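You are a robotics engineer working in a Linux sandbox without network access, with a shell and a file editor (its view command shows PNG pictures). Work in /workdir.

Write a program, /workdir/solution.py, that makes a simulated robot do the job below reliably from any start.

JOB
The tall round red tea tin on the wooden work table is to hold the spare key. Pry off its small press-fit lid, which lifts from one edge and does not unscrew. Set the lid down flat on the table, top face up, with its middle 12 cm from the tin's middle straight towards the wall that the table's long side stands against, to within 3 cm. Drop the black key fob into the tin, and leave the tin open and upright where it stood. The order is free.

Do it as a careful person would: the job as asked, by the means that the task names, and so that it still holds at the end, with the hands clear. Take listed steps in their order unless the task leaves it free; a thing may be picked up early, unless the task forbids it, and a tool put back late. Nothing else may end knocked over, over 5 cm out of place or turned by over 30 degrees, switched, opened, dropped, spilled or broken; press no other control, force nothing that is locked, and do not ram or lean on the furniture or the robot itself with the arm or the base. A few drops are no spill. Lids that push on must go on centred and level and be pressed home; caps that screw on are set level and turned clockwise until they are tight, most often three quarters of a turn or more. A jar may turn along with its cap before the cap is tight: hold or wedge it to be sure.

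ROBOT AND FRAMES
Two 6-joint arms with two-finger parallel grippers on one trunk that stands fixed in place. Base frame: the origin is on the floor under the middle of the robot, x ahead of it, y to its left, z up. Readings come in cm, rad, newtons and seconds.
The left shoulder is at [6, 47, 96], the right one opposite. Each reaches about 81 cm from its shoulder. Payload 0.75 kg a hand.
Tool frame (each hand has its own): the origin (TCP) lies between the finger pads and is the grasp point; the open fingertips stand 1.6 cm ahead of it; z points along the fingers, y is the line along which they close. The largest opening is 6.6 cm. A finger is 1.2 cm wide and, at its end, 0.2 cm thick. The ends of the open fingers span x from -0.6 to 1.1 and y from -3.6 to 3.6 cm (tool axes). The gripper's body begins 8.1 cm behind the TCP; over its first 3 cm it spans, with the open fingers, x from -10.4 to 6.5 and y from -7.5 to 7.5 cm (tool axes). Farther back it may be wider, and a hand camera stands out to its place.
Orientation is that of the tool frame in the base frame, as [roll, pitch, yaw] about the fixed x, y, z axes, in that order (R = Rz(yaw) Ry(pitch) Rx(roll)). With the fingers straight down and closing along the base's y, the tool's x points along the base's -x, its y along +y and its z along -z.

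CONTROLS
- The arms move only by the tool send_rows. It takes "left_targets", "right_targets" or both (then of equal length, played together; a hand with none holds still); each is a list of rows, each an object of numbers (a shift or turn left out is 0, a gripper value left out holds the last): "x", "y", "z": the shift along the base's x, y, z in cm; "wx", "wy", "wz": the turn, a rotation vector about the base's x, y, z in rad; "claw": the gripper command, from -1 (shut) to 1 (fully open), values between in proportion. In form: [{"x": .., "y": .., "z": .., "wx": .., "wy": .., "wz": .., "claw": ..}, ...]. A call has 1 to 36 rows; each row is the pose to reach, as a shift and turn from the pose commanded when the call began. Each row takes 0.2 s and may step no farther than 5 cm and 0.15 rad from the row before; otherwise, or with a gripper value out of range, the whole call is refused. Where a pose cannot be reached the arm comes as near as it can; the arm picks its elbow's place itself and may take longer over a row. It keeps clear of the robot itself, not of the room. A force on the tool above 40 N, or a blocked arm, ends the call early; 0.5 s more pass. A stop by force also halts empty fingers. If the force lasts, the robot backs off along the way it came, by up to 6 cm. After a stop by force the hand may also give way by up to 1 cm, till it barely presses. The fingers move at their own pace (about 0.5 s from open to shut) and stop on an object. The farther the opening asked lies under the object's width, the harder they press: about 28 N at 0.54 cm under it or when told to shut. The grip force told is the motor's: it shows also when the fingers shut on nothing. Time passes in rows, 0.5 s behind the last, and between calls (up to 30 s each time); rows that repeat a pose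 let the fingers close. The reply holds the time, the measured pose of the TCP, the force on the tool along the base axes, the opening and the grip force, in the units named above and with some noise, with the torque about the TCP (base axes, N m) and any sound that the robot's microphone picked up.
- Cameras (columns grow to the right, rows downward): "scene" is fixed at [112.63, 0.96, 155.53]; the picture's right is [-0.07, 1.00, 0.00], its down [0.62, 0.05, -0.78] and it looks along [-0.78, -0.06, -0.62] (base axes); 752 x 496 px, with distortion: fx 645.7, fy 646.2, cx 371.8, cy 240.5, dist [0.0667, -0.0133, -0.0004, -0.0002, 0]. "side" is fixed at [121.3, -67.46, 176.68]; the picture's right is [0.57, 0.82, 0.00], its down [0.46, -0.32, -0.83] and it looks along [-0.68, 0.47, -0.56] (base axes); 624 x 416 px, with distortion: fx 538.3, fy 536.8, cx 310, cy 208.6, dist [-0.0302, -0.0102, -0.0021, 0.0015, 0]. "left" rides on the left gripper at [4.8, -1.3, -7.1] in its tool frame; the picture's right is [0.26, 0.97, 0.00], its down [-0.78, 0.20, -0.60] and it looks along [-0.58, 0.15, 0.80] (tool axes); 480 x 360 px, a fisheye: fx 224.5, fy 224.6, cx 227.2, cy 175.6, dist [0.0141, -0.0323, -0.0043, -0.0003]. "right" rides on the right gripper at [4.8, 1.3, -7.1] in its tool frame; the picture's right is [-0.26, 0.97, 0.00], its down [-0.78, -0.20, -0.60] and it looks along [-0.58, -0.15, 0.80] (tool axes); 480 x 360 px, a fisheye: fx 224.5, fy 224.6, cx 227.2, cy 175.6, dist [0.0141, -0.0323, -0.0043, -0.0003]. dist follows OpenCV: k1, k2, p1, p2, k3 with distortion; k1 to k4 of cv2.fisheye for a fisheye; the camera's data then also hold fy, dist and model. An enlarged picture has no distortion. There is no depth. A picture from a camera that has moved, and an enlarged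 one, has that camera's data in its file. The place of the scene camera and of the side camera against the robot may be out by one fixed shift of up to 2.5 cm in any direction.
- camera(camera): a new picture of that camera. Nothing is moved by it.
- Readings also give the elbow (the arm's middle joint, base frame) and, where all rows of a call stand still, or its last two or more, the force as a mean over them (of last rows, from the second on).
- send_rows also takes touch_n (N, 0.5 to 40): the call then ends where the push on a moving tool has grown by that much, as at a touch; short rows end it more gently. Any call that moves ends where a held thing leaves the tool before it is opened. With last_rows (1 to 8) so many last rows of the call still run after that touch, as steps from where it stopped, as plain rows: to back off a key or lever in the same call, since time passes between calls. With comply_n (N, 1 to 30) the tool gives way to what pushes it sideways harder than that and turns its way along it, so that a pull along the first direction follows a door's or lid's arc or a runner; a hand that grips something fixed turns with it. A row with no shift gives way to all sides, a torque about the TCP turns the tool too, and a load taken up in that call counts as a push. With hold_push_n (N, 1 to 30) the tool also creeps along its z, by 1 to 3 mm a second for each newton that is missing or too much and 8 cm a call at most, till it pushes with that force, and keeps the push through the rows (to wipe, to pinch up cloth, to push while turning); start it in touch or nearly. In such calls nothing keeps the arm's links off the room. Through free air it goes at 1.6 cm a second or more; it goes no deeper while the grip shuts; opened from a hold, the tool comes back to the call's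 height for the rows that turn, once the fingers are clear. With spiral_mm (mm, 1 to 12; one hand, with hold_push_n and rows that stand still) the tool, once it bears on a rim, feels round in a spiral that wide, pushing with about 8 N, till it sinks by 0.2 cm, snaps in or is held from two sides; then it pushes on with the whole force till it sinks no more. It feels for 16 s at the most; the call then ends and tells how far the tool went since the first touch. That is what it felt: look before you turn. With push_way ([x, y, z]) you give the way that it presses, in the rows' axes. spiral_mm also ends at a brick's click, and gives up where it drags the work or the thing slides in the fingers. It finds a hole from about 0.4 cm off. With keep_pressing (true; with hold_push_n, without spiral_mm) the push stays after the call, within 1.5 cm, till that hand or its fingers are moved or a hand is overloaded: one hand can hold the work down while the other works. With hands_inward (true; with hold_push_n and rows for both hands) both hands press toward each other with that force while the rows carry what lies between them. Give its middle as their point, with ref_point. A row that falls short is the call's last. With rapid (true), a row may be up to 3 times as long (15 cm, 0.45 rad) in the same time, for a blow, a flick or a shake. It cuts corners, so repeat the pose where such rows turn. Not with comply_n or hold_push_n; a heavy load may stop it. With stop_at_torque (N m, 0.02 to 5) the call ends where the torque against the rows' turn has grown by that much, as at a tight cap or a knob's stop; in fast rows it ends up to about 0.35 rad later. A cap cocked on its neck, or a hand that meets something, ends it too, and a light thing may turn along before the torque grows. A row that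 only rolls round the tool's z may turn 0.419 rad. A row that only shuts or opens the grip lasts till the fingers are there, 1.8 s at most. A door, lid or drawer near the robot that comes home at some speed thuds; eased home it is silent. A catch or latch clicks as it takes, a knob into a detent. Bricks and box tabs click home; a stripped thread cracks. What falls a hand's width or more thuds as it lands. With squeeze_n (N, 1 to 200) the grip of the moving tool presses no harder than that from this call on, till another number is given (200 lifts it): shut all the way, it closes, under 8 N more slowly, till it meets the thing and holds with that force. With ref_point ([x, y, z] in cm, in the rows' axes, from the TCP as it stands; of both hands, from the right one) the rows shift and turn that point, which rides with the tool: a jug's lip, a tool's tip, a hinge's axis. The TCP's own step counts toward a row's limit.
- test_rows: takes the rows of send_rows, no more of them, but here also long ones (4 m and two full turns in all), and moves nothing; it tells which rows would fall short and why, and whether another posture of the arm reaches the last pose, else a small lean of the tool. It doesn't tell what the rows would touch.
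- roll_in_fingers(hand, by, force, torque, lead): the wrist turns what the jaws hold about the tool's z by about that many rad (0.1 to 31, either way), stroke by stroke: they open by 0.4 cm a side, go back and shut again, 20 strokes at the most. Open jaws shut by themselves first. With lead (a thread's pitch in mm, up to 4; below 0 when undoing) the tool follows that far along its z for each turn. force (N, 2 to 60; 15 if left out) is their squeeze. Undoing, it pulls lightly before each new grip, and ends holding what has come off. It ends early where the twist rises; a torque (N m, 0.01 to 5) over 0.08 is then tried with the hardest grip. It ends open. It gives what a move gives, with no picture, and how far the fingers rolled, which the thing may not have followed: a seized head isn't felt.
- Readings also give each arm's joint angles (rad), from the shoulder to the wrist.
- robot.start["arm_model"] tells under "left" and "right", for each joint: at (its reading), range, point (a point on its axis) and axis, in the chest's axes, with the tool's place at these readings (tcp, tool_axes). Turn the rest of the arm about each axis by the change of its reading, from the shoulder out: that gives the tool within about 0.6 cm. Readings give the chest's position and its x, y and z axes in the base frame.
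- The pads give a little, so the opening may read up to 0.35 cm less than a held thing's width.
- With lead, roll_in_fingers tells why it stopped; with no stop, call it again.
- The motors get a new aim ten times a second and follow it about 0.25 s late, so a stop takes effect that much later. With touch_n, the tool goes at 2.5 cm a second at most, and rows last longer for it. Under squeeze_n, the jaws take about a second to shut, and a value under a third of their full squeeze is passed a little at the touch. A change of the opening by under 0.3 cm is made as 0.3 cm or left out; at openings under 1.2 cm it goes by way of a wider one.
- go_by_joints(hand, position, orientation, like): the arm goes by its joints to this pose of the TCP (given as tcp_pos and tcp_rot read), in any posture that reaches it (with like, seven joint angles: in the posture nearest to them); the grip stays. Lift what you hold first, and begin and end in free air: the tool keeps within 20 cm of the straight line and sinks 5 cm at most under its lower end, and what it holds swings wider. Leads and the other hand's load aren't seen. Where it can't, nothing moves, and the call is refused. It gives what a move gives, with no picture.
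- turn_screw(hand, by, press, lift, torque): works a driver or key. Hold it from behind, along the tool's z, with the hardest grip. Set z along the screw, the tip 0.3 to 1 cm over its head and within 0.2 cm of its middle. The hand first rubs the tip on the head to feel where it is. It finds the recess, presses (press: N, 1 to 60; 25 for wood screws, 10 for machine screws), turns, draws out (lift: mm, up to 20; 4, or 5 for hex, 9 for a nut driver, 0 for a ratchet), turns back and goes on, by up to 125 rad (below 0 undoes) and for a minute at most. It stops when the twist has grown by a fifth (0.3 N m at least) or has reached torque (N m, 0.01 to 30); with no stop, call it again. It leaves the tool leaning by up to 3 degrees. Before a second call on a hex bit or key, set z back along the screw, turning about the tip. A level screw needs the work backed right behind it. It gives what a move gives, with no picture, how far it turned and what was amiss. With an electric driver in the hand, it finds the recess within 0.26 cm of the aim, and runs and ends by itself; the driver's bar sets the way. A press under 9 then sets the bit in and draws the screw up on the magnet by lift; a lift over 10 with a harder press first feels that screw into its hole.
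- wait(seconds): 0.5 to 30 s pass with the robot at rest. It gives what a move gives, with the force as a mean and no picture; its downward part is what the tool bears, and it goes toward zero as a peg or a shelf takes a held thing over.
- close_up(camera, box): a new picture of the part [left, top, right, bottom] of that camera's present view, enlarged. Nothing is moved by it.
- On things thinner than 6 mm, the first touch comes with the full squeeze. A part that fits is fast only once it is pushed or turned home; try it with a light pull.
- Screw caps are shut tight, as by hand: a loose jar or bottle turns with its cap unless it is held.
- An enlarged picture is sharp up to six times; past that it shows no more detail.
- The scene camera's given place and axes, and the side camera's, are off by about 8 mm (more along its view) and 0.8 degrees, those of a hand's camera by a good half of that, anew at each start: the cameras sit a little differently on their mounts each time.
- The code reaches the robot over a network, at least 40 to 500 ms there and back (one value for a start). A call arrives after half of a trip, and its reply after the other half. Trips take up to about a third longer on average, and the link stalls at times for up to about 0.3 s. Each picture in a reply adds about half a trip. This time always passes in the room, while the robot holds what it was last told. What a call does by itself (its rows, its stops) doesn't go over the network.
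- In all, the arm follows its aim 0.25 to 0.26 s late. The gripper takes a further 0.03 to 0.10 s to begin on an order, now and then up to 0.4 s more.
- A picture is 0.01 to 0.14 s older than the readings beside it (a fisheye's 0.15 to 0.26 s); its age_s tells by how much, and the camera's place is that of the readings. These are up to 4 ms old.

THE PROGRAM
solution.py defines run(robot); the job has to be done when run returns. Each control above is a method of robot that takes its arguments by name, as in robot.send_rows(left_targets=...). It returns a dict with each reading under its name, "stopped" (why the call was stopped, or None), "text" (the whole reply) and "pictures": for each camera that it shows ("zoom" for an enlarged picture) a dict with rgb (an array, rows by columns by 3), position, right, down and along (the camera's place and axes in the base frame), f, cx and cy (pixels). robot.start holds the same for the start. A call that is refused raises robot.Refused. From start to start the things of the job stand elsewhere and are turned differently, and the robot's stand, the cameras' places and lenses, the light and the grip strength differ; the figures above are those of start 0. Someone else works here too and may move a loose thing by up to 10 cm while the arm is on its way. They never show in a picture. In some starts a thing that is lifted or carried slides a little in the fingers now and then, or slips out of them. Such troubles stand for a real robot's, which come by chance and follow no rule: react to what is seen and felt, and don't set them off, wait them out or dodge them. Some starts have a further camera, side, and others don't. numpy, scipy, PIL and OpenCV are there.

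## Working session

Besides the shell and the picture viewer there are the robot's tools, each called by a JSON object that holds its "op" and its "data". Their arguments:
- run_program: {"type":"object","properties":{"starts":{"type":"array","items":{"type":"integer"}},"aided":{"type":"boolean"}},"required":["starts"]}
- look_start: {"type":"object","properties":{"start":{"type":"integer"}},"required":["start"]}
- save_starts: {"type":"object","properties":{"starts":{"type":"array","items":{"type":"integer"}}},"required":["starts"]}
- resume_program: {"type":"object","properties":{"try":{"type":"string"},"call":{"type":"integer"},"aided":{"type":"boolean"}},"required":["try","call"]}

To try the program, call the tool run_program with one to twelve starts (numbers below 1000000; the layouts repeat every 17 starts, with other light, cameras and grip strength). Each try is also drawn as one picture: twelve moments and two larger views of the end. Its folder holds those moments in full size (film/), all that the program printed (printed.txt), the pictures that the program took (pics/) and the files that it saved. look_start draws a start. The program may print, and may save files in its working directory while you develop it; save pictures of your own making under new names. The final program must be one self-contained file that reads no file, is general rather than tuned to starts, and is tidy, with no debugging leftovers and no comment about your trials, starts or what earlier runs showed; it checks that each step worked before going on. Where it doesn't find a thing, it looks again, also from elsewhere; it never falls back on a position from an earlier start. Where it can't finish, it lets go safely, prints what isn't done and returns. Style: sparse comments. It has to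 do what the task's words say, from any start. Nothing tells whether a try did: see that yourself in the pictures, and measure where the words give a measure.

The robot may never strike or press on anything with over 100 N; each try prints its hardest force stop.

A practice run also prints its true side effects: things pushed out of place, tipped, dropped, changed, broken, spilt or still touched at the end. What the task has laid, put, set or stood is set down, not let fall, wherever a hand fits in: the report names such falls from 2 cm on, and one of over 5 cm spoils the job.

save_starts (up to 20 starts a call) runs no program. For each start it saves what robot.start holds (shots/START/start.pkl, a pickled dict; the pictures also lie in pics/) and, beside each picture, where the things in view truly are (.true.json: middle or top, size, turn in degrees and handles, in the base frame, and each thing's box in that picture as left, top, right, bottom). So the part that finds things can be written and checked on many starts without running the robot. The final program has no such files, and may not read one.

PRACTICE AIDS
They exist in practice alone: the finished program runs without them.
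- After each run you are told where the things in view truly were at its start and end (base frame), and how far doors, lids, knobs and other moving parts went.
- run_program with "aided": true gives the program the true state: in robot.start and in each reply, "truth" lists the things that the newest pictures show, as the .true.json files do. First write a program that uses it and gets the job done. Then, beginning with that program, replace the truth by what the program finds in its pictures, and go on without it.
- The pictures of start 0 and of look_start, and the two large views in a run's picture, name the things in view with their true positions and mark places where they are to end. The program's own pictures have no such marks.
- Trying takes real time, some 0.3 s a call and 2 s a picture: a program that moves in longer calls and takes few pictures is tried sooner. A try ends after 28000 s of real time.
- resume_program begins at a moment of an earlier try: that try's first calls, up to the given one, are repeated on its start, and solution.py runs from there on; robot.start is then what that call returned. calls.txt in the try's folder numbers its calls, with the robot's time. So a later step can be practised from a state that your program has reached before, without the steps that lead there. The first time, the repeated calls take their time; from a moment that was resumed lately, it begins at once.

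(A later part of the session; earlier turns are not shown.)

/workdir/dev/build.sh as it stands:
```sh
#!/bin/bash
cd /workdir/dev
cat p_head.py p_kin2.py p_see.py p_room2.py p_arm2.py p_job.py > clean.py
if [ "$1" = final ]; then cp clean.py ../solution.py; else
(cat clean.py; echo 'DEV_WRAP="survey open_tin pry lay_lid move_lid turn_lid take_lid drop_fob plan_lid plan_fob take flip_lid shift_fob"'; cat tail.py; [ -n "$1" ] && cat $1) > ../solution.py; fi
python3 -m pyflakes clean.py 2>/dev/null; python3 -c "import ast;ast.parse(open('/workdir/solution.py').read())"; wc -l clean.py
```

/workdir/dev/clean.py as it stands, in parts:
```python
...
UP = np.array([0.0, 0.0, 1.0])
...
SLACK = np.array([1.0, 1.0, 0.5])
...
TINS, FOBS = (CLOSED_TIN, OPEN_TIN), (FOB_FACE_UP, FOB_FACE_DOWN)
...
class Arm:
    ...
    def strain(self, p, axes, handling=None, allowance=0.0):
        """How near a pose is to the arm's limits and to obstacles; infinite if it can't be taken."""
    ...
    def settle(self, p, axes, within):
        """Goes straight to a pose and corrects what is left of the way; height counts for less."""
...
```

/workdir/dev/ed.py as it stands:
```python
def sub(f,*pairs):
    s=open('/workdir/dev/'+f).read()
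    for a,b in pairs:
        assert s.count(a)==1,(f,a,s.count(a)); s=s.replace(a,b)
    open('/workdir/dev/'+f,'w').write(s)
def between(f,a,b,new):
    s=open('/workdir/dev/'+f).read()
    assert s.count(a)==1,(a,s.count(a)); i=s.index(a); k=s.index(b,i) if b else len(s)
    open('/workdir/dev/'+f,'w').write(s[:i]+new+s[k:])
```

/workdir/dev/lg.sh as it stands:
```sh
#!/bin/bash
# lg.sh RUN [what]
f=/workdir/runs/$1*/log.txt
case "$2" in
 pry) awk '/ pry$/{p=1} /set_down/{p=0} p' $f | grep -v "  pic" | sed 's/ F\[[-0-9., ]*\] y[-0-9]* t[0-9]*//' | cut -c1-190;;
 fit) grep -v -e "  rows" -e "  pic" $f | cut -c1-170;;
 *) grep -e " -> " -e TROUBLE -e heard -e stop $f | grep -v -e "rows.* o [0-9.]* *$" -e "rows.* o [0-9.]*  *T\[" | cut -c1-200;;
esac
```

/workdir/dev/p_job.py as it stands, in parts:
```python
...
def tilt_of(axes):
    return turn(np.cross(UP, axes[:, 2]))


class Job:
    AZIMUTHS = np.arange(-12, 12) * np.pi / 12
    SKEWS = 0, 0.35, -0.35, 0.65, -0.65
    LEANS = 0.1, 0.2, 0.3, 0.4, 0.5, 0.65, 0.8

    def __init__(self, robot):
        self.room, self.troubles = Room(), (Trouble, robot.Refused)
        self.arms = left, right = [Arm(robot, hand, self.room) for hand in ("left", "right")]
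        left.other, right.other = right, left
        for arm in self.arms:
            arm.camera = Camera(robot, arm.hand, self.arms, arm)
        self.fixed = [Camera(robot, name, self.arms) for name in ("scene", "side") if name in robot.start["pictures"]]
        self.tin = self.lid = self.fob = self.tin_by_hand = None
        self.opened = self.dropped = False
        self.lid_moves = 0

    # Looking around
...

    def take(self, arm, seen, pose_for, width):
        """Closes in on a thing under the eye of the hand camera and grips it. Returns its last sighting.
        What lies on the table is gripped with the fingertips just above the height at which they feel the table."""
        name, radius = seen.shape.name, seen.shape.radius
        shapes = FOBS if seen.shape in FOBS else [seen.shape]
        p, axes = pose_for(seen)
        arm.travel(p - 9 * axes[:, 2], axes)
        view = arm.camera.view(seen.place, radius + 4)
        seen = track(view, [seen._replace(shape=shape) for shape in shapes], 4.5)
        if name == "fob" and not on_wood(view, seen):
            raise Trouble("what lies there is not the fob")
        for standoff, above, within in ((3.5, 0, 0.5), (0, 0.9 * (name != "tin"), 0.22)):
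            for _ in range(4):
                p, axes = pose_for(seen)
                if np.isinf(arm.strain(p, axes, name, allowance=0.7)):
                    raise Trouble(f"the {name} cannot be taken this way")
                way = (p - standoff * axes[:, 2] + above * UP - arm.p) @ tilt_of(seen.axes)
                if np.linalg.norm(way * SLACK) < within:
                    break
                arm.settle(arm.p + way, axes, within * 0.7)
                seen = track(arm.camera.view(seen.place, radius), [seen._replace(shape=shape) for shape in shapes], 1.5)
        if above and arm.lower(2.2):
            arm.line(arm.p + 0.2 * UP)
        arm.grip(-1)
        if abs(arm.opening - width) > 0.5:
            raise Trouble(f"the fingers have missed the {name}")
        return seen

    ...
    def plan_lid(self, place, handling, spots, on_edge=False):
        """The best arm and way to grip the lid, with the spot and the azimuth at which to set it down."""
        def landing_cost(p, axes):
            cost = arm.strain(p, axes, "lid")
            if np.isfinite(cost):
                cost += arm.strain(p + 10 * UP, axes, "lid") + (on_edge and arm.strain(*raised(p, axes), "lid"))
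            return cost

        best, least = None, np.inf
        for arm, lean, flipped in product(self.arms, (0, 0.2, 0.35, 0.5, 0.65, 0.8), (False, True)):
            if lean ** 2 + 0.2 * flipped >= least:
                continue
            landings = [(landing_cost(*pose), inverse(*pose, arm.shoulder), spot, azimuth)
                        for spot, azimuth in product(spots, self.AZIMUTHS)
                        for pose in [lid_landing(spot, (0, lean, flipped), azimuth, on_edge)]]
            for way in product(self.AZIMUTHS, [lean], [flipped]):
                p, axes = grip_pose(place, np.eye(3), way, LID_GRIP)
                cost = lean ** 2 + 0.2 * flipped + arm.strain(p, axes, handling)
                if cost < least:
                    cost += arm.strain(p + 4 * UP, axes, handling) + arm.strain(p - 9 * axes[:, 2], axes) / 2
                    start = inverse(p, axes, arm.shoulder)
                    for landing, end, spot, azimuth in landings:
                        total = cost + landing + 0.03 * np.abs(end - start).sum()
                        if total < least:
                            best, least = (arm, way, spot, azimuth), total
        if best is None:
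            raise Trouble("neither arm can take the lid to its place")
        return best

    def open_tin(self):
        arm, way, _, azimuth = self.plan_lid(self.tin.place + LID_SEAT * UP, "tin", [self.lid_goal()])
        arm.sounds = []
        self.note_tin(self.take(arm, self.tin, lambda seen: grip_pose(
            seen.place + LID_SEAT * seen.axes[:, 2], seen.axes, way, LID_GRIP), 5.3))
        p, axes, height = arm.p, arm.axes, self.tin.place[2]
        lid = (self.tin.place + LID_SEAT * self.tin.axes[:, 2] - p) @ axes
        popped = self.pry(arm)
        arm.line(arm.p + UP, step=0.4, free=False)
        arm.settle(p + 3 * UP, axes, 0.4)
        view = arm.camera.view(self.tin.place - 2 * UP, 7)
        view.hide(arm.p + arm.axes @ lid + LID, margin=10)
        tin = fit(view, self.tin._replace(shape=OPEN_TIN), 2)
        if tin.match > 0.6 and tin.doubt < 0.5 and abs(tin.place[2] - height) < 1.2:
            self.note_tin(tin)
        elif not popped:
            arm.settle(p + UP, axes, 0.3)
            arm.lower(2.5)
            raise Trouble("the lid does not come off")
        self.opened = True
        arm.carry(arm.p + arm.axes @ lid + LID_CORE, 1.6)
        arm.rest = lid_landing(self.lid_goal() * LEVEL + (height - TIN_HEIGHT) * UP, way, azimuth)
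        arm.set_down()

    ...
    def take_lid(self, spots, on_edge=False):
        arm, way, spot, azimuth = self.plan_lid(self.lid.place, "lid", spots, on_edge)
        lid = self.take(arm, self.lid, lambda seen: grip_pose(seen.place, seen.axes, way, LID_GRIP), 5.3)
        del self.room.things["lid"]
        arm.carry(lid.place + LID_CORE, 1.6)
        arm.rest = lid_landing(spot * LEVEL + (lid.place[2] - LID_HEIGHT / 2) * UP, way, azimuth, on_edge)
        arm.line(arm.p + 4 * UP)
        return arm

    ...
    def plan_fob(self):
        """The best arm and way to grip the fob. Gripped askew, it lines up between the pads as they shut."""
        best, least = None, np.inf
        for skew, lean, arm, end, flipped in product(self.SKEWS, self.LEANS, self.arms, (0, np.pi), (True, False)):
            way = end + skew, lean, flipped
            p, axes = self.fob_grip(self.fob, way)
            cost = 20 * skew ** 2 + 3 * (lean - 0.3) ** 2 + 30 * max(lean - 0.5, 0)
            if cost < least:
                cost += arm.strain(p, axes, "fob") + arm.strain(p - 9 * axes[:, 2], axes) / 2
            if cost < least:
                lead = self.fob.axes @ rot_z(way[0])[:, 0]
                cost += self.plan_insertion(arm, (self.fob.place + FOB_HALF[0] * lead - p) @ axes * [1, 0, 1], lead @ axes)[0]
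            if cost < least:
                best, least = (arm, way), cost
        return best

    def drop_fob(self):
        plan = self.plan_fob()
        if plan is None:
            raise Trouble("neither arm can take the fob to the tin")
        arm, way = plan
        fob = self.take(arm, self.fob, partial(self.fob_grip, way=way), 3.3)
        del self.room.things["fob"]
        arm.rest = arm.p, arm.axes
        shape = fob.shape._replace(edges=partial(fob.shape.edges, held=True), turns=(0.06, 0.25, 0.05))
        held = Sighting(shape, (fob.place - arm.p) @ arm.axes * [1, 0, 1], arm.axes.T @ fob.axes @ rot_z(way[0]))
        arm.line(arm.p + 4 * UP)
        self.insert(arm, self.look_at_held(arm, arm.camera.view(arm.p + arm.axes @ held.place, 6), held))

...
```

```bash
cd /workdir/dev; cp p_job.py p_job_v5.py; python3 - <<'E'
from ed import *
sub('p_job.py',
("LEANS = 0.1, 0.2, 0.3, 0.4, 0.5, 0.65, 0.8","LEANS = 0.1, 0.2, 0.3, 0.4, 0.5, 0.65"),
("""        self.lid_moves = 0
""","""        self.lid_moves, self.tried = 0, Counter()
"""),
("""            if lean ** 2 + 0.2 * flipped >= least:
                continue
""","""            handicap = lean ** 2 + 0.2 * flipped + 0.05 * self.tried[handling, arm, lean, flipped] ** 2
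            if handicap >= least:
                continue
"""),
("cost = lean ** 2 + 0.2 * flipped + arm.strain(p, axes, handling)","cost = handicap + arm.strain(p, axes, handling)"),
("""            cost = 20 * skew ** 2 + 3 * (lean - 0.3) ** 2 + 30 * max(lean - 0.5, 0)
""","""            cost = 20 * skew ** 2 + 3 * (lean - 0.3) ** 2 + 30 * max(lean - 0.5, 0)
            cost += 0.3 * self.tried["fob", arm, lean, flipped] ** 2
"""),
("def take(self, arm, seen, pose_for, width):","def take(self, arm, seen, way, pose_for, width):"),
("""        shapes = FOBS if seen.shape in FOBS else [seen.shape]
        p, axes = pose_for(seen)
""","""        shapes = FOBS if seen.shape in FOBS else [seen.shape]
        self.tried[(name, arm, *way[1:])] += 1
        p, axes = pose_for(seen)
"""),
("""                way = (p - standoff * axes[:, 2] + above * UP - arm.p) @ tilt_of(seen.axes)
                if np.linalg.norm(way * SLACK) < within:
                    break
                arm.settle(arm.p + way, axes, within * 0.7)
""","""                gap = (p - standoff * axes[:, 2] + above * UP - arm.p) @ tilt_of(seen.axes)
                if np.linalg.norm(gap * SLACK) < within:
                    break
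                arm.settle(arm.p + gap, axes, within * 0.7)
"""),
("self.take(arm, self.tin, lambda","self.take(arm, self.tin, way, lambda"),
("self.take(arm, self.lid, lambda","self.take(arm, self.lid, way, lambda"),
("self.take(arm, self.fob, partial(","self.take(arm, self.fob, way, partial("),
)
E
diff p_job_v5.py p_job.py; ./build.sh
```

```text
28c28
<     LEANS = 0.1, 0.2, 0.3, 0.4, 0.5, 0.65, 0.8
---
>     LEANS = 0.1, 0.2, 0.3, 0.4, 0.5, 0.65
39c39
<         self.lid_moves = 0
---
>         self.lid_moves, self.tried = 0, Counter()
116c116
<     def take(self, arm, seen, pose_for, width):
---
>     def take(self, arm, seen, way, pose_for, width):
120a121
>         self.tried[(name, arm, *way[1:])] += 1
132,133c133,134
<                 way = (p - standoff * axes[:, 2] + above * UP - arm.p) @ tilt_of(seen.axes)
<                 if np.linalg.norm(way * SLACK) < within:
---
>                 gap = (p - standoff * axes[:, 2] + above * UP - arm.p) @ tilt_of(seen.axes)
>                 if np.linalg.norm(gap * SLACK) < within:
135c136
<                 arm.settle(arm.p + way, axes, within * 0.7)
---
>                 arm.settle(arm.p + gap, axes, within * 0.7)
156c157,158
<             if lean ** 2 + 0.2 * flipped >= least:
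---
>             handicap = lean ** 2 + 0.2 * flipped + 0.05 * self.tried[handling, arm, lean, flipped] ** 2
>             if handicap >= least:
163c165
<                 cost = lean ** 2 + 0.2 * flipped + arm.strain(p, axes, handling)
---
>                 cost = handicap + arm.strain(p, axes, handling)
178c180
<         self.note_tin(self.take(arm, self.tin, lambda seen: grip_pose(
---
>         self.note_tin(self.take(arm, self.tin, way, lambda seen: grip_pose(
224c226
<         lid = self.take(arm, self.lid, lambda seen: grip_pose(seen.place, seen.axes, way, LID_GRIP), 5.3)
---
>         lid = self.take(arm, self.lid, way, lambda seen: grip_pose(seen.place, seen.axes, way, LID_GRIP), 5.3)
274a277
>             cost += 0.3 * self.tried["fob", arm, lean, flipped] ** 2
289c292
<         fob = self.take(arm, self.fob, partial(self.fob_grip, way=way), 3.3)
---
>         fob = self.take(arm, self.fob, way, partial(self.fob_grip, way=way), 3.3)
1094 clean.py
```

{"op": "run_program", "data": {"starts": [71,72,73,74,75,76,77,78,79,80,81,82], "aided": true}}

```text
start 71: the program ran to its end; ended at 262 s after 213 calls; force stops 0; side effects: none; picture: runs/025_start71/film.png
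truly, at the start (base frame, cm): round red tea caddy middle [35.7, 21.2, 87.3], turned -180.0 degrees; round red tea caddy lid middle [35.7, 21.2, 95.9], turned -180.0 degrees; work table top [100.0, 35.5, 78.0], turned -180.0 degrees; key fob middle [37.8, 7.8, 78.7], turned 70.0 degrees; round caddy top [35.7, 21.2, 78.4], turned -180.0 degrees
truly, at the end (base frame, cm): round red tea caddy middle [35.5, 21.2, 87.3], turned 179.0 degrees; round red tea caddy lid middle [35.7, 34.7, 79.1], turned -170.0 degrees; work table top [100.0, 35.5, 78.0], turned -180.0 degrees; key fob middle [37.2, 20.9, 82.7], turned -165.0 degrees; round caddy top [35.5, 21.2, 78.4], turned 179.0 degrees
truly, parts that move: bristles turns from -50 (shut) to 50 (open) degrees: -0.9 at the start, -0.9 to -0.9 on the way, -0.9 at the end; bristles turns from -50 (shut) to 50 (open) degrees: -0.9 at the start, -0.9 to -0.9 on the way, -0.9 at the end; bristles turns from -50 (shut) to 50 (open) degrees: 0 at the start, 0 to 0 on the way, 0 at the end; bristles turns from -50 (shut) to 50 (open) degrees: 0 at the start, 0 to 0 on the way, 0 at the end; bristles turns from -50 (shut) to 50 (open) degrees: -0.9 at the start, -0.9 to -0.9 on the way, -0.9 at the end; bristles turns from -50 (shut) to 50 (open) degrees: 0 at the start, 0 to 0 on the way, 0 at the end; bristles turns from -50 (shut) to 50 (open) degrees: -0.9 at the start, -0.9 to -0.9 on the way, -0.9 at the end; bristles turns from -50 (shut) to 50 (open) degrees: 0 at the start, 0 to 0 on the way, 0 at the end
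Trying again: the left arm stopped: stopped in row 7 (left hand): the held thing left the tool; the commanded pose is now the measured one
Trying again: the left arm stopped: stopped in row 1 (left hand): the held thing left the tool; the commanded pose is now the measured one
Trying again: what lies there is not the fob
Trying again: what lies there is not the fob
Trying again: what lies there is not the fob
Done.

start 72: the program ran to its end; ended at 157 s after 123 calls; force stops 0; side effects: none; picture: runs/025_start72/film.png
truly, at the start (base frame, cm): round red tea caddy middle [59.6, 22.3, 87.3], turned -180.0 degrees; round red tea caddy lid middle [59.6, 22.3, 95.9], turned -180.0 degrees; work table top [100.0, 40.5, 78.0], turned -180.0 degrees; key fob middle [37.3, 1.6, 78.7], turned 44.0 degrees; round caddy top [59.6, 22.3, 78.4], turned -180.0 degrees
truly, at the end (base frame, cm): round red tea caddy middle [59.3, 22.0, 87.3], turned -178.0 degrees; round red tea caddy lid middle [60.3, 34.1, 79.1], turned 154.0 degrees; work table top [100.0, 40.5, 78.0], turned -180.0 degrees; key fob middle [58.3, 20.8, 83.1], turned -70.0 degrees; round caddy top [59.3, 22.0, 78.4], turned -178.0 degrees
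truly, parts that move: bristles turns from -50 (shut) to 50 (open) degrees: -0.9 at the start, -0.9 to -0.9 on the way, -0.9 at the end; bristles turns from -50 (shut) to 50 (open) degrees: 0 at the start, 0 to 0 on the way, 0 at the end; bristles turns from -50 (shut) to 50 (open) degrees: -0.9 at the start, -0.9 to -0.9 on the way, -0.9 at the end; bristles turns from -50 (shut) to 50 (open) degrees: 0 at the start, 0 to 0 on the way, 0 at the end; bristles turns from -50 (shut) to 50 (open) degrees: -0.9 at the start, -0.9 to -0.9 on the way, -0.9 at the end; bristles turns from -50 (shut) to 50 (open) degrees: 0 at the start, 0 to 0 on the way, 0 at the end; bristles turns from -50 (shut) to 50 (open) degrees: -0.9 at the start, -0.9 to -0.9 on the way, -0.9 at the end; bristles turns from -50 (shut) to 50 (open) degrees: 0 at the start, 0 to 0 on the way, 0 at the end
Done.

start 73: the program ran to its end; ended at 144 s after 121 calls; force stops 0; side effects: none; picture: runs/025_start73/film.png
truly, at the start (base frame, cm): round red tea caddy middle [52.7, 9.2, 87.3], turned -180.0 degrees; round red tea caddy lid middle [52.7, 9.2, 95.9], turned -180.0 degrees; work table top [105.0, 35.5, 78.0], turned -180.0 degrees; key fob middle [48.5, -0.5, 78.7], turned 17.0 degrees; round caddy top [52.7, 9.2, 78.4], turned -180.0 degrees
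truly, at the end (base frame, cm): round red tea caddy middle [52.8, 9.2, 87.3], turned -177.0 degrees; round red tea caddy lid middle [53.4, 21.1, 79.1], turned 140.0 degrees; work table top [105.0, 35.5, 78.0], turned -180.0 degrees; key fob middle [53.0, 9.5, 81.2], turned 77.0 degrees; round caddy top [52.8, 9.2, 78.4], turned -177.0 degrees
truly, parts that move: bristles turns from -50 (shut) to 50 (open) degrees: -0.9 at the start, -0.9 to -0.9 on the way, -0.9 at the end; bristles turns from -50 (shut) to 50 (open) degrees: 0 at the start, 0 to 0 on the way, 0 at the end; bristles turns from -50 (shut) to 50 (open) degrees: -0.9 at the start, -0.9 to -0.9 on the way, -0.9 at the end; bristles turns from -50 (shut) to 50 (open) degrees: 0 at the start, 0 to 0 on the way, 0 at the end; bristles turns from -50 (shut) to 50 (open) degrees: -0.9 at the start, -0.9 to -0.9 on the way, -0.9 at the end; left work table drawer slides from 0 (shut) to 330 (open) mm: 0 at the start, 0 to 0 on the way, 0 at the end; bristles turns from -50 (shut) to 50 (open) degrees: 0 at the start, 0 to 0 on the way, 0 at the end; bristles turns from -50 (shut) to 50 (open) degrees: -0.9 at the start, -0.9 to -0.9 on the way, -0.9 at the end
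Done.

start 74: the program ran to its end; ended at 117 s after 108 calls; force stops 0; side effects: none; picture: runs/025_start74/film.png
truly, at the start (base frame, cm): round red tea caddy middle [32.6, 23.3, 87.3], turned -180.0 degrees; round red tea caddy lid middle [32.6, 23.3, 95.9], turned -180.0 degrees; work table top [100.0, 35.5, 78.0], turned -180.0 degrees; key fob middle [28.4, 13.3, 78.7], turned 144.0 degrees
truly, at the end (base frame, cm): round red tea caddy middle [32.5, 23.3, 87.3], turned -180.0 degrees; round red tea caddy lid middle [31.9, 35.2, 79.1], turned -145.0 degrees; work table top [100.0, 35.5, 78.0], turned -180.0 degrees; key fob middle [33.6, 24.3, 82.8], turned -136.0 degrees
truly, parts that move: bristles turns from -50 (shut) to 50 (open) degrees: -0.9 at the start, -0.9 to -0.9 on the way, -0.9 at the end; bristles turns from -50 (shut) to 50 (open) degrees: 0 at the start, 0 to 0 on the way, 0 at the end; bristles turns from -50 (shut) to 50 (open) degrees: -0.9 at the start, -0.9 to -0.9 on the way, -0.9 at the end; bristles turns from -50 (shut) to 50 (open) degrees: 0 at the start, 0 to 0 on the way, 0 at the end; bristles turns from -50 (shut) to 50 (open) degrees: -0.9 at the start, -0.9 to -0.9 on the way, -0.9 at the end; bristles turns from -50 (shut) to 50 (open) degrees: 0 at the start, 0 to 0 on the way, 0 at the end; bristles turns from -50 (shut) to 50 (open) degrees: -0.9 at the start, -0.9 to -0.9 on the way, -0.9 at the end; bristles turns from -50 (shut) to 50 (open) degrees: 0 at the start, 0 to 0 on the way, 0 at the end
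Done.

start 75: the program ran to its end; ended at 149 s after 111 calls; force stops 0; side effects: none; picture: runs/025_start75/film.png
truly, at the start (base frame, cm): round red tea caddy middle [33.9, 31.2, 87.3], turned -180.0 degrees; round red tea caddy lid middle [33.9, 31.2, 95.9], turned -180.0 degrees; work table top [100.0, 35.5, 78.0], turned -180.0 degrees; key fob middle [28.6, 11.8, 78.7], turned -126.0 degrees; bristles middle [60.6, 42.4, 81.0], turned to -0.9 degrees (shut -50.0, open 50.0); bristles middle [60.6, 48.1, 81.0], turned to -0.9 degrees (shut -50.0, open 50.0)
truly, at the end (base frame, cm): round red tea caddy middle [33.9, 31.2, 87.3], turned -180.0 degrees; round red tea caddy lid middle [33.7, 43.5, 79.1], turned -150.0 degrees; work table top [100.0, 35.5, 78.0], turned -180.0 degrees; key fob middle [35.2, 29.4, 83.1], turned -13.0 degrees
truly, parts that move: bristles turns from -50 (shut) to 50 (open) degrees: -0.9 at the start, -0.9 to -0.9 on the way, -0.9 at the end; bristles turns from -50 (shut) to 50 (open) degrees: -0.9 at the start, -0.9 to -0.9 on the way, -0.9 at the end; bristles turns from -50 (shut) to 50 (open) degrees: 0 at the start, 0 to 0 on the way, 0 at the end; bristles turns from -50 (shut) to 50 (open) degrees: 0 at the start, 0 to 0 on the way, 0 at the end; bristles turns from -50 (shut) to 50 (open) degrees: -0.9 at the start, -0.9 to -0.9 on the way, -0.9 at the end; bristles turns from -50 (shut) to 50 (open) degrees: 0 at the start, 0 to 0 on the way, 0 at the end; bristles turns from -50 (shut) to 50 (open) degrees: -0.9 at the start, -0.9 to -0.9 on the way, -0.9 at the end; bristles turns from -50 (shut) to 50 (open) degrees: 0 at the start, 0 to 0 on the way, 0 at the end
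Done.

start 76: the program ran to its end; ended at 150 s after 112 calls; force stops 0; side effects: none; picture: runs/025_start76/film.png
truly, at the start (base frame, cm): round red tea caddy middle [38.7, 19.1, 87.3], turned -180.0 degrees; round red tea caddy lid middle [38.7, 19.1, 95.9], turned -180.0 degrees; work table top [100.0, 35.5, 78.0], turned -180.0 degrees; key fob middle [44.2, 6.6, 78.7], turned 111.0 degrees; round caddy top [38.7, 19.1, 78.4], turned -180.0 degrees
truly, at the end (base frame, cm): round red tea caddy middle [38.7, 19.1, 87.3], turned -179.0 degrees; round red tea caddy lid middle [39.1, 30.9, 79.1], turned -177.0 degrees; work table top [100.0, 35.5, 78.0], turned -180.0 degrees; round caddy top [38.7, 19.1, 78.4], turned -179.0 degrees
truly, parts that move: bristles turns from -50 (shut) to 50 (open) degrees: -0.9 at the start, -0.9 to -0.9 on the way, -0.9 at the end; bristles turns from -50 (shut) to 50 (open) degrees: -0.9 at the start, -0.9 to -0.9 on the way, -0.9 at the end; bristles turns from -50 (shut) to 50 (open) degrees: 0 at the start, 0 to 0 on the way, 0 at the end; bristles turns from -50 (shut) to 50 (open) degrees: 0 at the start, 0 to 0 on the way, 0 at the end; bristles turns from -50 (shut) to 50 (open) degrees: -0.9 at the start, -0.9 to -0.9 on the way, -0.9 at the end; bristles turns from -50 (shut) to 50 (open) degrees: 0 at the start, 0 to 0 on the way, 0 at the end; bristles turns from -50 (shut) to 50 (open) degrees: -0.9 at the start, -0.9 to -0.9 on the way, -0.9 at the end; left work table drawer slides from 0 (shut) to 330 (open) mm: 0 at the start, 0 to 0 on the way, 0 at the end
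Done.

start 77: the program ran to its end; ended at 136 s after 114 calls; force stops 0; side effects: none; picture: runs/025_start77/film.png
truly, at the start (base frame, cm): round red tea caddy middle [41.5, 13.7, 87.3], turned -180.0 degrees; round red tea caddy lid middle [41.5, 13.7, 95.9], turned -180.0 degrees; work table top [100.0, 40.5, 78.0], turned -180.0 degrees; key fob middle [28.6, -0.6, 78.7], turned 8.0 degrees; round caddy top [41.5, 13.7, 78.4], turned -180.0 degrees
truly, at the end (base frame, cm): round red tea caddy middle [42.0, 13.5, 87.3], turned -179.0 degrees; round red tea caddy lid middle [42.3, 25.3, 79.1], turned 150.0 degrees; work table top [100.0, 40.5, 78.0], turned -180.0 degrees; key fob middle [42.3, 13.7, 81.2], turned 5.0 degrees; round caddy top [42.0, 13.5, 78.4], turned -179.0 degrees
truly, parts that move: bristles turns from -50 (shut) to 50 (open) degrees: -0.9 at the start, -0.9 to -0.9 on the way, -0.9 at the end; bristles turns from -50 (shut) to 50 (open) degrees: 0 at the start, 0 to 0 on the way, 0 at the end; bristles turns from -50 (shut) to 50 (open) degrees: -0.9 at the start, -0.9 to -0.9 on the way, -0.9 at the end; bristles turns from -50 (shut) to 50 (open) degrees: 0 at the start, 0 to 0 on the way, 0 at the end; bristles turns from -50 (shut) to 50 (open) degrees: -0.9 at the start, -0.9 to -0.9 on the way, -0.9 at the end; left work table drawer slides from 0 (shut) to 330 (open) mm: 0 at the start, 0 to 0 on the way, 0 at the end; bristles turns from -50 (shut) to 50 (open) degrees: 0 at the start, 0 to 0 on the way, 0 at the end; bristles turns from -50 (shut) to 50 (open) degrees: -0.9 at the start, -0.9 to -0.9 on the way, -0.9 at the end
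Done.

start 78: the program ran to its end; ended at 198 s after 138 calls; force stops 0; side effects: none; picture: runs/025_start78/film.png
truly, at the start (base frame, cm): round red tea caddy middle [55.8, 2.6, 87.3], turned 135.0 degrees; round red tea caddy lid middle [55.8, 2.6, 95.9], turned 135.0 degrees; work table top [117.0, -24.4, 78.0], turned 135.0 degrees; key fob middle [43.0, -17.5, 78.7], turned -4.0 degrees
truly, at the end (base frame, cm): round red tea caddy middle [55.1, 2.1, 87.3], turned 134.0 degrees; round red tea caddy lid middle [63.5, 9.7, 79.1], turned 133.0 degrees; work table top [117.0, -24.4, 78.0], turned 135.0 degrees; key fob middle [54.1, 2.5, 82.8], turned -45.0 degrees; round caddy top [55.1, 2.1, 78.4], turned 134.0 degrees
truly, parts that move: bristles turns from -50 (shut) to 50 (open) degrees: -0.9 at the start, -0.9 to -0.9 on the way, -0.9 at the end; bristles turns from -50 (shut) to 50 (open) degrees: -0.9 at the start, -0.9 to -0.9 on the way, -0.9 at the end; left work table drawer slides from 0 (shut) to 330 (open) mm: 0 at the start, 0 to 0 on the way, 0 at the end; bristles turns from -50 (shut) to 50 (open) degrees: 0 at the start, 0 to 0 on the way, 0 at the end; bristles turns from -50 (shut) to 50 (open) degrees: -0.9 at the start, -0.9 to -0.9 on the way, -0.9 at the end; bristles turns from -50 (shut) to 50 (open) degrees: 0 at the start, 0 to 0 on the way, 0 at the end; bristles turns from -50 (shut) to 50 (open) degrees: -0.9 at the start, -0.9 to -0.9 on the way, -0.9 at the end; bristles turns from -50 (shut) to 50 (open) degrees: 0 at the start, 0 to 0 on the way, 0 at the end
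Done.

start 79: the program ran to its end; ended at 165 s after 126 calls; force stops 0; side effects: none; picture: runs/025_start79/film.png
truly, at the start (base frame, cm): round red tea caddy middle [43.6, 20.7, 87.3], turned -180.0 degrees; round red tea caddy lid middle [43.6, 20.7, 95.9], turned -180.0 degrees; work table top [105.0, 35.5, 78.0], turned -180.0 degrees; key fob middle [49.9, 4.3, 78.7], turned 106.0 degrees; round caddy top [43.6, 20.7, 78.4], turned -180.0 degrees
truly, at the end (base frame, cm): round red tea caddy middle [43.8, 20.7, 87.3], turned 176.0 degrees; round red tea caddy lid middle [43.6, 32.1, 79.1], turned 157.0 degrees; work table top [105.0, 35.5, 78.0], turned -180.0 degrees; key fob middle [44.8, 21.8, 83.1], turned 9.0 degrees; round caddy top [43.8, 20.7, 78.4], turned 176.0 degrees
truly, parts that move: bristles turns from -50 (shut) to 50 (open) degrees: -0.9 at the start, -0.9 to -0.9 on the way, -0.9 at the end; bristles turns from -50 (shut) to 50 (open) degrees: -0.9 at the start, -0.9 to -0.9 on the way, -0.9 at the end; bristles turns from -50 (shut) to 50 (open) degrees: 0 at the start, 0 to 0 on the way, 0 at the end; bristles turns from -50 (shut) to 50 (open) degrees: 0 at the start, 0 to 0 on the way, 0 at the end; bristles turns from -50 (shut) to 50 (open) degrees: -0.9 at the start, -0.9 to -0.9 on the way, -0.9 at the end; bristles turns from -50 (shut) to 50 (open) degrees: 0 at the start, 0 to 0 on the way, 0 at the end; left work table drawer slides from 0 (shut) to 330 (open) mm: 0 at the start, 0 to 0 on the way, 0 at the end; bristles turns from -50 (shut) to 50 (open) degrees: -0.9 at the start, -0.9 to -0.9 on the way, -0.9 at the end
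Done.

start 80: the program ran to its end; ended at 136 s after 118 calls; force stops 0; side effects: none; picture: runs/025_start80/film.png
truly, at the start (base frame, cm): round red tea caddy middle [61.5, 17.0, 87.3], turned -180.0 degrees; round red tea caddy lid middle [61.5, 17.0, 95.9], turned -180.0 degrees; work table top [105.0, 40.5, 78.0], turned -180.0 degrees; key fob middle [46.6, -3.1, 78.7], turned -12.0 degrees; round caddy top [61.5, 17.0, 78.4], turned -180.0 degrees
truly, at the end (base frame, cm): round red tea caddy middle [61.4, 17.0, 87.3], turned -177.0 degrees; round red tea caddy lid middle [61.4, 29.7, 79.1], turned 158.0 degrees; work table top [105.0, 40.5, 78.0], turned -180.0 degrees; key fob middle [60.4, 18.3, 82.7], turned -55.0 degrees; round caddy top [61.4, 17.0, 78.4], turned -177.0 degrees
truly, parts that move: bristles turns from -50 (shut) to 50 (open) degrees: -0.9 at the start, -0.9 to -0.9 on the way, -0.9 at the end; bristles turns from -50 (shut) to 50 (open) degrees: 0 at the start, 0 to 0 on the way, 0 at the end; bristles turns from -50 (shut) to 50 (open) degrees: -0.9 at the start, -0.9 to -0.9 on the way, -0.9 at the end; bristles turns from -50 (shut) to 50 (open) degrees: 0 at the start, 0 to 0 on the way, 0 at the end; bristles turns from -50 (shut) to 50 (open) degrees: -0.9 at the start, -0.9 to -0.9 on the way, -0.9 at the end; bristles turns from -50 (shut) to 50 (open) degrees: 0 at the start, 0 to 0 on the way, 0 at the end; left work table drawer slides from 0 (shut) to 330 (open) mm: 0 at the start, 0 to 0 on the way, 0 at the end; bristles turns from -50 (shut) to 50 (open) degrees: -0.9 at the start, -0.9 to -0.9 on the way, -0.9 at the end
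Done.

start 81: the program ran to its end; ended at 201 s after 128 calls; force stops 0; side effects: none; picture: runs/025_start81/film.png
truly, at the start (base frame, cm): round red tea caddy middle [38.0, 12.3, 87.3], turned -180.0 degrees; round red tea caddy lid middle [38.0, 12.3, 95.9], turned -180.0 degrees; work table top [100.0, 35.5, 78.0], turned -180.0 degrees; key fob middle [34.6, 1.1, 78.7], turned -152.0 degrees; round caddy top [38.0, 12.3, 78.4], turned -180.0 degrees
truly, at the end (base frame, cm): round red tea caddy middle [38.1, 12.1, 87.3], turned 180.0 degrees; round red tea caddy lid middle [37.9, 24.6, 79.1], turned 167.0 degrees; work table top [100.0, 35.5, 78.0], turned -180.0 degrees; round caddy top [38.1, 12.1, 78.4], turned 180.0 degrees
truly, parts that move: bristles turns from -50 (shut) to 50 (open) degrees: -0.9 at the start, -0.9 to -0.9 on the way, -0.9 at the end; bristles turns from -50 (shut) to 50 (open) degrees: -0.9 at the start, -0.9 to -0.9 on the way, -0.9 at the end; bristles turns from -50 (shut) to 50 (open) degrees: 0 at the start, 0 to 0 on the way, 0 at the end; bristles turns from -50 (shut) to 50 (open) degrees: 0 at the start, 0 to 0 on the way, 0 at the end; bristles turns from -50 (shut) to 50 (open) degrees: -0.9 at the start, -0.9 to -0.9 on the way, -0.9 at the end; bristles turns from -50 (shut) to 50 (open) degrees: 0 at the start, 0 to 0 on the way, 0 at the end; left work table drawer slides from 0 (shut) to 330 (open) mm: 0 at the start, 0 to 0 on the way, 0 at the end; bristles turns from -50 (shut) to 50 (open) degrees: -0.9 at the start, -0.9 to -0.9 on the way, -0.9 at the end
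Done.

start 82: the program ran to its end; ended at 117 s after 113 calls; force stops 0; side effects: none; picture: runs/025_start82/film.png
truly, at the start (base frame, cm): round red tea caddy middle [42.2, 25.6, 87.3], turned -180.0 degrees; round red tea caddy lid middle [42.2, 25.6, 95.9], turned -180.0 degrees; work table top [100.0, 40.5, 78.0], turned -180.0 degrees; key fob middle [34.3, 12.0, 78.7], turned 155.0 degrees; round caddy top [42.2, 25.6, 78.4], turned -180.0 degrees; bristles middle [60.6, 47.4, 81.0], turned to -0.9 degrees (shut -50.0, open 50.0); bristles middle [60.6, 53.1, 81.0], turned to -0.9 degrees (shut -50.0, open 50.0); bristles middle [60.6, 58.9, 81.0], turned to -0.9 degrees (shut -50.0, open 50.0); bristles middle [60.6, 47.4, 79.0], turned to 0.0 degrees (shut -50.0, open 50.0)
truly, at the end (base frame, cm): round red tea caddy middle [42.4, 25.4, 87.3], turned 176.0 degrees; round red tea caddy lid middle [42.3, 37.2, 79.1], turned 171.0 degrees; work table top [100.0, 40.5, 78.0], turned -180.0 degrees; key fob middle [42.3, 25.8, 81.3], turned 56.0 degrees; round caddy top [42.4, 25.4, 78.4], turned 176.0 degrees
truly, parts that move: bristles turns from -50 (shut) to 50 (open) degrees: -0.9 at the start, -0.9 to -0.9 on the way, -0.9 at the end; bristles turns from -50 (shut) to 50 (open) degrees: -0.9 at the start, -0.9 to -0.9 on the way, -0.9 at the end; bristles turns from -50 (shut) to 50 (open) degrees: -0.9 at the start, -0.9 to -0.9 on the way, -0.9 at the end; bristles turns from -50 (shut) to 50 (open) degrees: 0 at the start, 0 to 0 on the way, 0 at the end; bristles turns from -50 (shut) to 50 (open) degrees: 0 at the start, 0 to 0 on the way, 0 at the end; bristles turns from -50 (shut) to 50 (open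) degrees: 0 at the start, 0 to 0 on the way, 0 at the end; bristles turns from -50 (shut) to 50 (open) degrees: -0.9 at the start, -0.9 to -0.9 on the way, -0.9 at the end; bristles turns from -50 (shut) to 50 (open) degrees: 0 at the start, 0 to 0 on the way, 0 at the end
Done.
```

```bash
cd /workdir; dev/lg.sh 025_start71; grep -e "fit wood" -e "fit fob" runs/025_start71/log.txt | cut -c1-150 | tail -50
```

```text
  14    1.0 survey -> tin [34.3  21.86 96.6 ] lid False goal [34.44 33.86 78.  ] fob [35.71  7.19 78.46] wall [0.01 1.  ] 64 | T[35.7, 21.2, 87.3] y-180 t0 L[35.7, 21.2, 95.9] y-180 t0 F[37.8, 7.8, 78
  14    1.0 plan_lid -> ('left', array([-2.09,  0.5 ,  0.  ]), array([34.44, 33.86, 78.  ]), np.float64(-1.832595714594046)) 0.4s
  32   26.3   rows l 2 [0.3  0.07 0.  ]  -> [35.13 21.75 96.08] [3.09 0.46 1.07] F [ 7. -4. 26.] o 5.37  heard: pop T[35.6, 21.3, 87.3] y-178 t0 L[35.4, 21.4, 95.9] y-178 t1 F[37.8, 7.8, 78.7] y70 t0
  57   52.2 survey -> tin [35.09 22.05 96.6 ] lid [35.29 35.57 78.73] goal [35.22 34.05 78.  ] fob [36.83  7.24 78.64] wall [0.01 1.  ] 64 | T[35.5, 21.2, 87.3] y179 t0 L[35.7, 34.7, 79.1] y-170 t0 F[
  57   52.2 plan_fob -> ('left', array([0. , 0.2, 0. ])) 0.2s
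  77   82.1   rows l 12 [-3.56  3.57 17.29]  -> [37.11  7.78 98.01] [-3.14  0.27 -1.97] F [ 3. -2.  2.] o 0.0 stopped in row 7 (left hand): the held thing left the tool; the commanded pose is now the 
  77   82.1 drop_fob TROUBLE the left arm stopped: stopped in row 7 (left hand): the held thing left the tool; the commanded pose is now the measured one
  86   89.7 survey -> tin [35.08 22.05 96.6 ] lid [35.28 35.58 78.72] goal [35.22 34.05 78.  ] fob [29.53 -9.68 78.69] wall [0.01 1.  ] 64 | T[35.5, 21.2, 87.3] y179 t0 L[35.7, 34.7, 79.1] y-170 t0 F[
  86   89.7 plan_fob -> ('left', array([3.14, 0.3 , 0.  ])) 0.4s
 106  119.5   rows l 12 [ 3.78 10.62 11.87]  -> [30.45 -9.76 84.45] [3.06 0.28 2.16] F [-5. 13. -2.] o 0.0 stopped in row 1 (left hand): the held thing left the tool; the commanded pose is now the mea
 106  119.5 drop_fob TROUBLE the left arm stopped: stopped in row 1 (left hand): the held thing left the tool; the commanded pose is now the measured one
 117  130.9 survey -> tin [35.07 22.05 96.6 ] lid [35.27 35.57 78.73] goal [35.21 34.05 78.  ] fob [28.88 -9.71 78.67] wall [0.01 1.  ] 64 | T[35.5, 21.2, 87.3] y179 t0 L[35.7, 34.7, 79.1] y-170 t0 F[
 117  130.9 plan_fob -> ('left', array([3.14, 0.4 , 0.  ])) 0.4s
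 121  142.8 take TROUBLE what lies there is not the fob
 121  142.8 drop_fob TROUBLE what lies there is not the fob
 130  152.2 survey -> tin [35.06 22.06 96.6 ] lid [35.26 35.58 78.72] goal [35.2  34.06 78.  ] fob [28.86 -9.71 78.67] wall [0.01 1.  ] 64 | T[35.5, 21.2, 87.3] y179 t0 L[35.7, 34.7, 79.1] y-170 t0 F[
 130  152.2 plan_fob -> ('left', array([3.14, 0.3 , 0.  ])) 0.4s
 134  164.6 take TROUBLE what lies there is not the fob
 134  164.6 drop_fob TROUBLE what lies there is not the fob
 143  173.9 survey -> tin [35.05 22.06 96.6 ] lid [35.26 35.58 78.74] goal [35.19 34.06 78.  ] fob [28.86 -9.7  78.67] wall [0.01 1.  ] 64 | T[35.5, 21.2, 87.3] y179 t0 L[35.7, 34.7, 79.1] y-170 t0 F[
 143  173.9 plan_fob -> ('left', array([3.14, 0.4 , 0.  ])) 0.3s
 147  185.2 take TROUBLE what lies there is not the fob
 147  185.2 drop_fob TROUBLE what lies there is not the fob
 156  194.7 survey -> tin [35.05 22.06 96.6 ] lid [35.25 35.59 78.72] goal [35.18 34.06 78.  ] fob [28.85 -9.7  78.67] wall [0.01 1.  ] 64 | T[35.5, 21.2, 87.3] y179 t0 L[35.7, 34.7, 79.1] y-170 t0 F[
 156  194.7 plan_fob -> ('left', array([3.14, 0.2 , 0.  ])) 0.2s
 196  245.2   rows l 3 [0 0 0] 1 -> [35.25 21.   99.9 ] [-3.12 -1.29 -0.02] F [ 2. -1.  5.] o 6.59  heard: thud T[35.5, 21.2, 87.3] y179 t0 L[35.7, 34.7, 79.1] y-170 t0 F[37.2, 20.9, 82.7] y-165 t106
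 213  257.1 survey -> tin [35.05 22.06 96.6 ] lid [35.25 35.58 78.73] goal [35.19 34.06 78.  ] fob None wall [0.01 1.  ] 64 | T[35.5, 21.2, 87.3] y179 t0 L[35.7, 34.7, 79.1] y-170 t0 F[37.2, 20.9, 82.
 121  142.8   fit wood False 64 [-0.21 -0.02  0.21]
 129  152.2   fit wood True 53 [0.2  0.22 0.25]
 130  152.2   fit fob [28.86 -9.71 78.67] moved [-0.14  0.29 -0.08] up [-0.    0.01  1.  ] s 1.00 m 0.40 d 0.31
 130  152.2   fit fob- [28.86 -9.71 78.67] moved [-0.14  0.29 -0.08] up [-0.    0.01  1.  ] s 1.00 m 0.98 d 0.31
 130  152.2   fit wood True 64 [0.21 0.23 0.24]
 134  164.6   fit fob [28.9  -7.94 79.38] moved [0.03 1.76 0.72] up [-0.09 -0.05  0.99] s 1.00 m 0.43 d 0.19
 134  164.6   fit fob [29.82 -9.48 77.52] moved [ 0.96  0.23 -1.14] up [ 0.01 -0.04  1.  ] s 1.00 m 0.41 d 0.33
 134  164.6   fit fob- [29.92 -9.6  77.3 ] moved [ 1.05  0.11 -1.37] up [ 0.   -0.01  1.  ] s 1.00 m 0.99 d 0.36
 134  164.6   fit wood False 64 [-0.08  0.03  0.21]
 142  173.9   fit wood True 53 [0.2  0.22 0.25]
 143  173.9   fit fob [28.86 -9.7  78.67] moved [-0.14  0.3  -0.08] up [-0.    0.01  1.  ] s 1.00 m 0.41 d 0.31
 143  173.9   fit fob- [28.86 -9.7  78.67] moved [-0.14  0.3  -0.08] up [-0.    0.01  1.  ] s 1.00 m 1.00 d 0.30
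 143  173.9   fit wood True 64 [0.21 0.23 0.24]
 147  185.2   fit fob [28.63 -8.14 79.09] moved [-0.23  1.56  0.41] up [-0.1  -0.09  0.99] s 1.00 m 0.44 d 0.19
 147  185.2   fit fob [29.47 -9.62 77.4 ] moved [ 0.62  0.08 -1.27] up [-0.   -0.04  1.  ] s 1.00 m 0.41 d 0.35
 147  185.2   fit fob- [29.58 -9.79 77.17] moved [ 0.72 -0.09 -1.5 ] up [-0.   -0.02  1.  ] s 1.00 m 0.99 d 0.39
 147  185.2   fit wood False 64 [-0.19 -0.02  0.2 ]
 155  194.7   fit wood True 53 [0.2  0.22 0.25]
 156  194.7   fit fob [28.85 -9.7  78.67] moved [-0.15  0.3  -0.08] up [-0.    0.01  1.  ] s 1.00 m 0.40 d 0.31
 156  194.7   fit fob- [28.85 -9.7  78.67] moved [-0.15  0.3  -0.08] up [-0.    0.01  1.  ] s 1.00 m 0.98 d 0.31
 156  194.7   fit wood True 64 [0.21 0.23 0.24]
 160  206.2   fit fob [29.12 -8.07 79.66] moved [0.27 1.64 0.99] up [-0.09 -0.04  1.  ] s 1.00 m 0.40 d 0.17
 160  206.2   fit fob [30.04 -9.43 77.69] moved [ 1.19  0.28 -0.98] up [-0.01 -0.04  1.  ] s 1.00 m 0.41 d 0.31
 160  206.2   fit fob- [30.12 -9.51 77.49] moved [ 1.27  0.19 -1.18] up [-0.01 -0.01  1.  ] s 1.00 m 1.00 d 0.33
 160  206.2   fit wood True 64 [0.06 0.14 0.23]
 162  209.2   fit fob [30.11 -9.67 78.08] moved [-0.   -0.16  0.6 ] up [-0.04 -0.05  1.  ] s 1.00 m 0.51 d 0.04
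 162  209.2   fit fob [30.12 -9.67 78.08] moved [-0.   -0.16  0.59] up [-0.04 -0.05  1.  ] s 1.00 m 0.51 d 0.04
 162  209.2   fit fob- [30.11 -9.67 78.08] moved [-0.   -0.16  0.6 ] up [-0.04 -0.05  1.  ] s 1.00 m 1.00 d 0.04
 164  211.4   fit fob [30.25 -9.49 78.25] moved [0.13 0.18 0.17] up [-0.04 -0.07  1.  ] s 1.00 m 0.51 d 0.04
 164  211.4   fit fob [30.29 -9.53 78.16] moved [0.18 0.14 0.08] up [-0.03 -0.06  1.  ] s 1.00 m 0.41 d 0.14
 164  211.4   fit fob- [30.28 -9.52 78.18] moved [0.17 0.15 0.09] up [-0.03 -0.06  1.  ] s 1.00 m 0.98 d 0.16
 167  214.2   fit fob [30.22 -9.71 78.26] moved [-0.07 -0.19  0.09] up [-0.04 -0.06  1.  ] s 1.00 m 0.52 d 0.04
 167  214.2   fit fob [30.22 -9.71 78.27] moved [-0.07 -0.19  0.09] up [-0.04 -0.05  1.  ] s 1.00 m 0.52 d 0.04
 167  214.2   fit fob- [30.22 -9.71 78.26] moved [-0.07 -0.19  0.09] up [-0.04 -0.06  1.  ] s 1.00 m 1.00 d 0.04
 176  222.4   fit fob- [ 30.2  -10.14  82.07] moved [-0.32 -0.11 -0.09] up [-0.01 -0.13  0.99] s 0.71 m 0.95 d 0.05
 180  230.9   fit fob- [ 35.01  22.02 105.31] moved [-0.14  0.01 -0.07] up [-1.  0. -0.] s 0.70 m 0.97 d 0.05
 182  232.7   fit fob- [ 36.86  21.95 105.14] moved [ 0.04  0.02 -0.02] up [-1.  0. -0.] s 0.70 m 0.98 d 0.05
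 184  234.4   fit fob- [ 37.03  21.4  103.72] moved [-0.02 -0.    0.04] up [-1.   -0.01 -0.01] s 0.69 m 0.98 d 0.06
 186  236.2   fit fob- [ 36.75  21.54 102.26] moved [ 0.01 -0.03  0.01] up [-1.   -0.01 -0.01] s 0.69 m 0.97 d 0.06
 206  257.1   fit wood True 53 [0.2  0.22 0.25]
 207  257.1   fit fob [58.55 45.54 78.83] moved [-0.7   2.79  0.08] up [ 0.01 -0.01  1.  ] s 1.00 m 0.48 d 0.34
 207  257.1   fit fob- [58.53 45.55 78.82] moved [-0.72  2.8   0.07] up [ 0.01 -0.01  1.  ] s 1.00 m 0.70 d 0.35
 208  257.1   fit fob [71.62 10.62 78.74] moved [-0.13 -2.63 -0.01] up [ 0. -0.  1.] s 1.00 m 0.36 d 0.29
 208  257.1   fit fob- [71.57 12.77 78.74] moved [-0.18 -0.48 -0.01] up [ 0. -0.  1.] s 1.00 m 0.33 d 0.31
 211  257.1   fit fob [62.99 42.34 79.13] moved [-0.01 -0.66  0.38] up [-0.01 -0.01  1.  ] s 1.00 m 0.43 d 0.33
 211  257.1   fit fob- [63.09 42.35 79.09] moved [ 0.09 -0.65  0.34] up [-0.   -0.01  1.  ] s 1.00 m 0.61 d 0.35
 212  257.1   fit fob [22.25 31.12 78.78] moved [0.25 0.37 0.03] up [-0.  0.  1.] s 1.00 m 0.24 d 0.30
 212  257.1   fit fob- [22.25 29.93 78.78] moved [ 0.25 -0.82  0.03] up [-0.  0.  1.] s 1.00 m 0.56 d 0.30
 213  257.1   fit fob [64.88 51.44 78.96] moved [5.63 0.69 0.21] up [0. 0. 1.] s 0.80 m 0.46 d 0.34
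 213  257.1   fit fob- [59.3  48.76 78.76] moved [ 0.05 -1.99  0.01] up [-0.    0.01  1.  ] s 1.00 m 0.35 d 0.36
```

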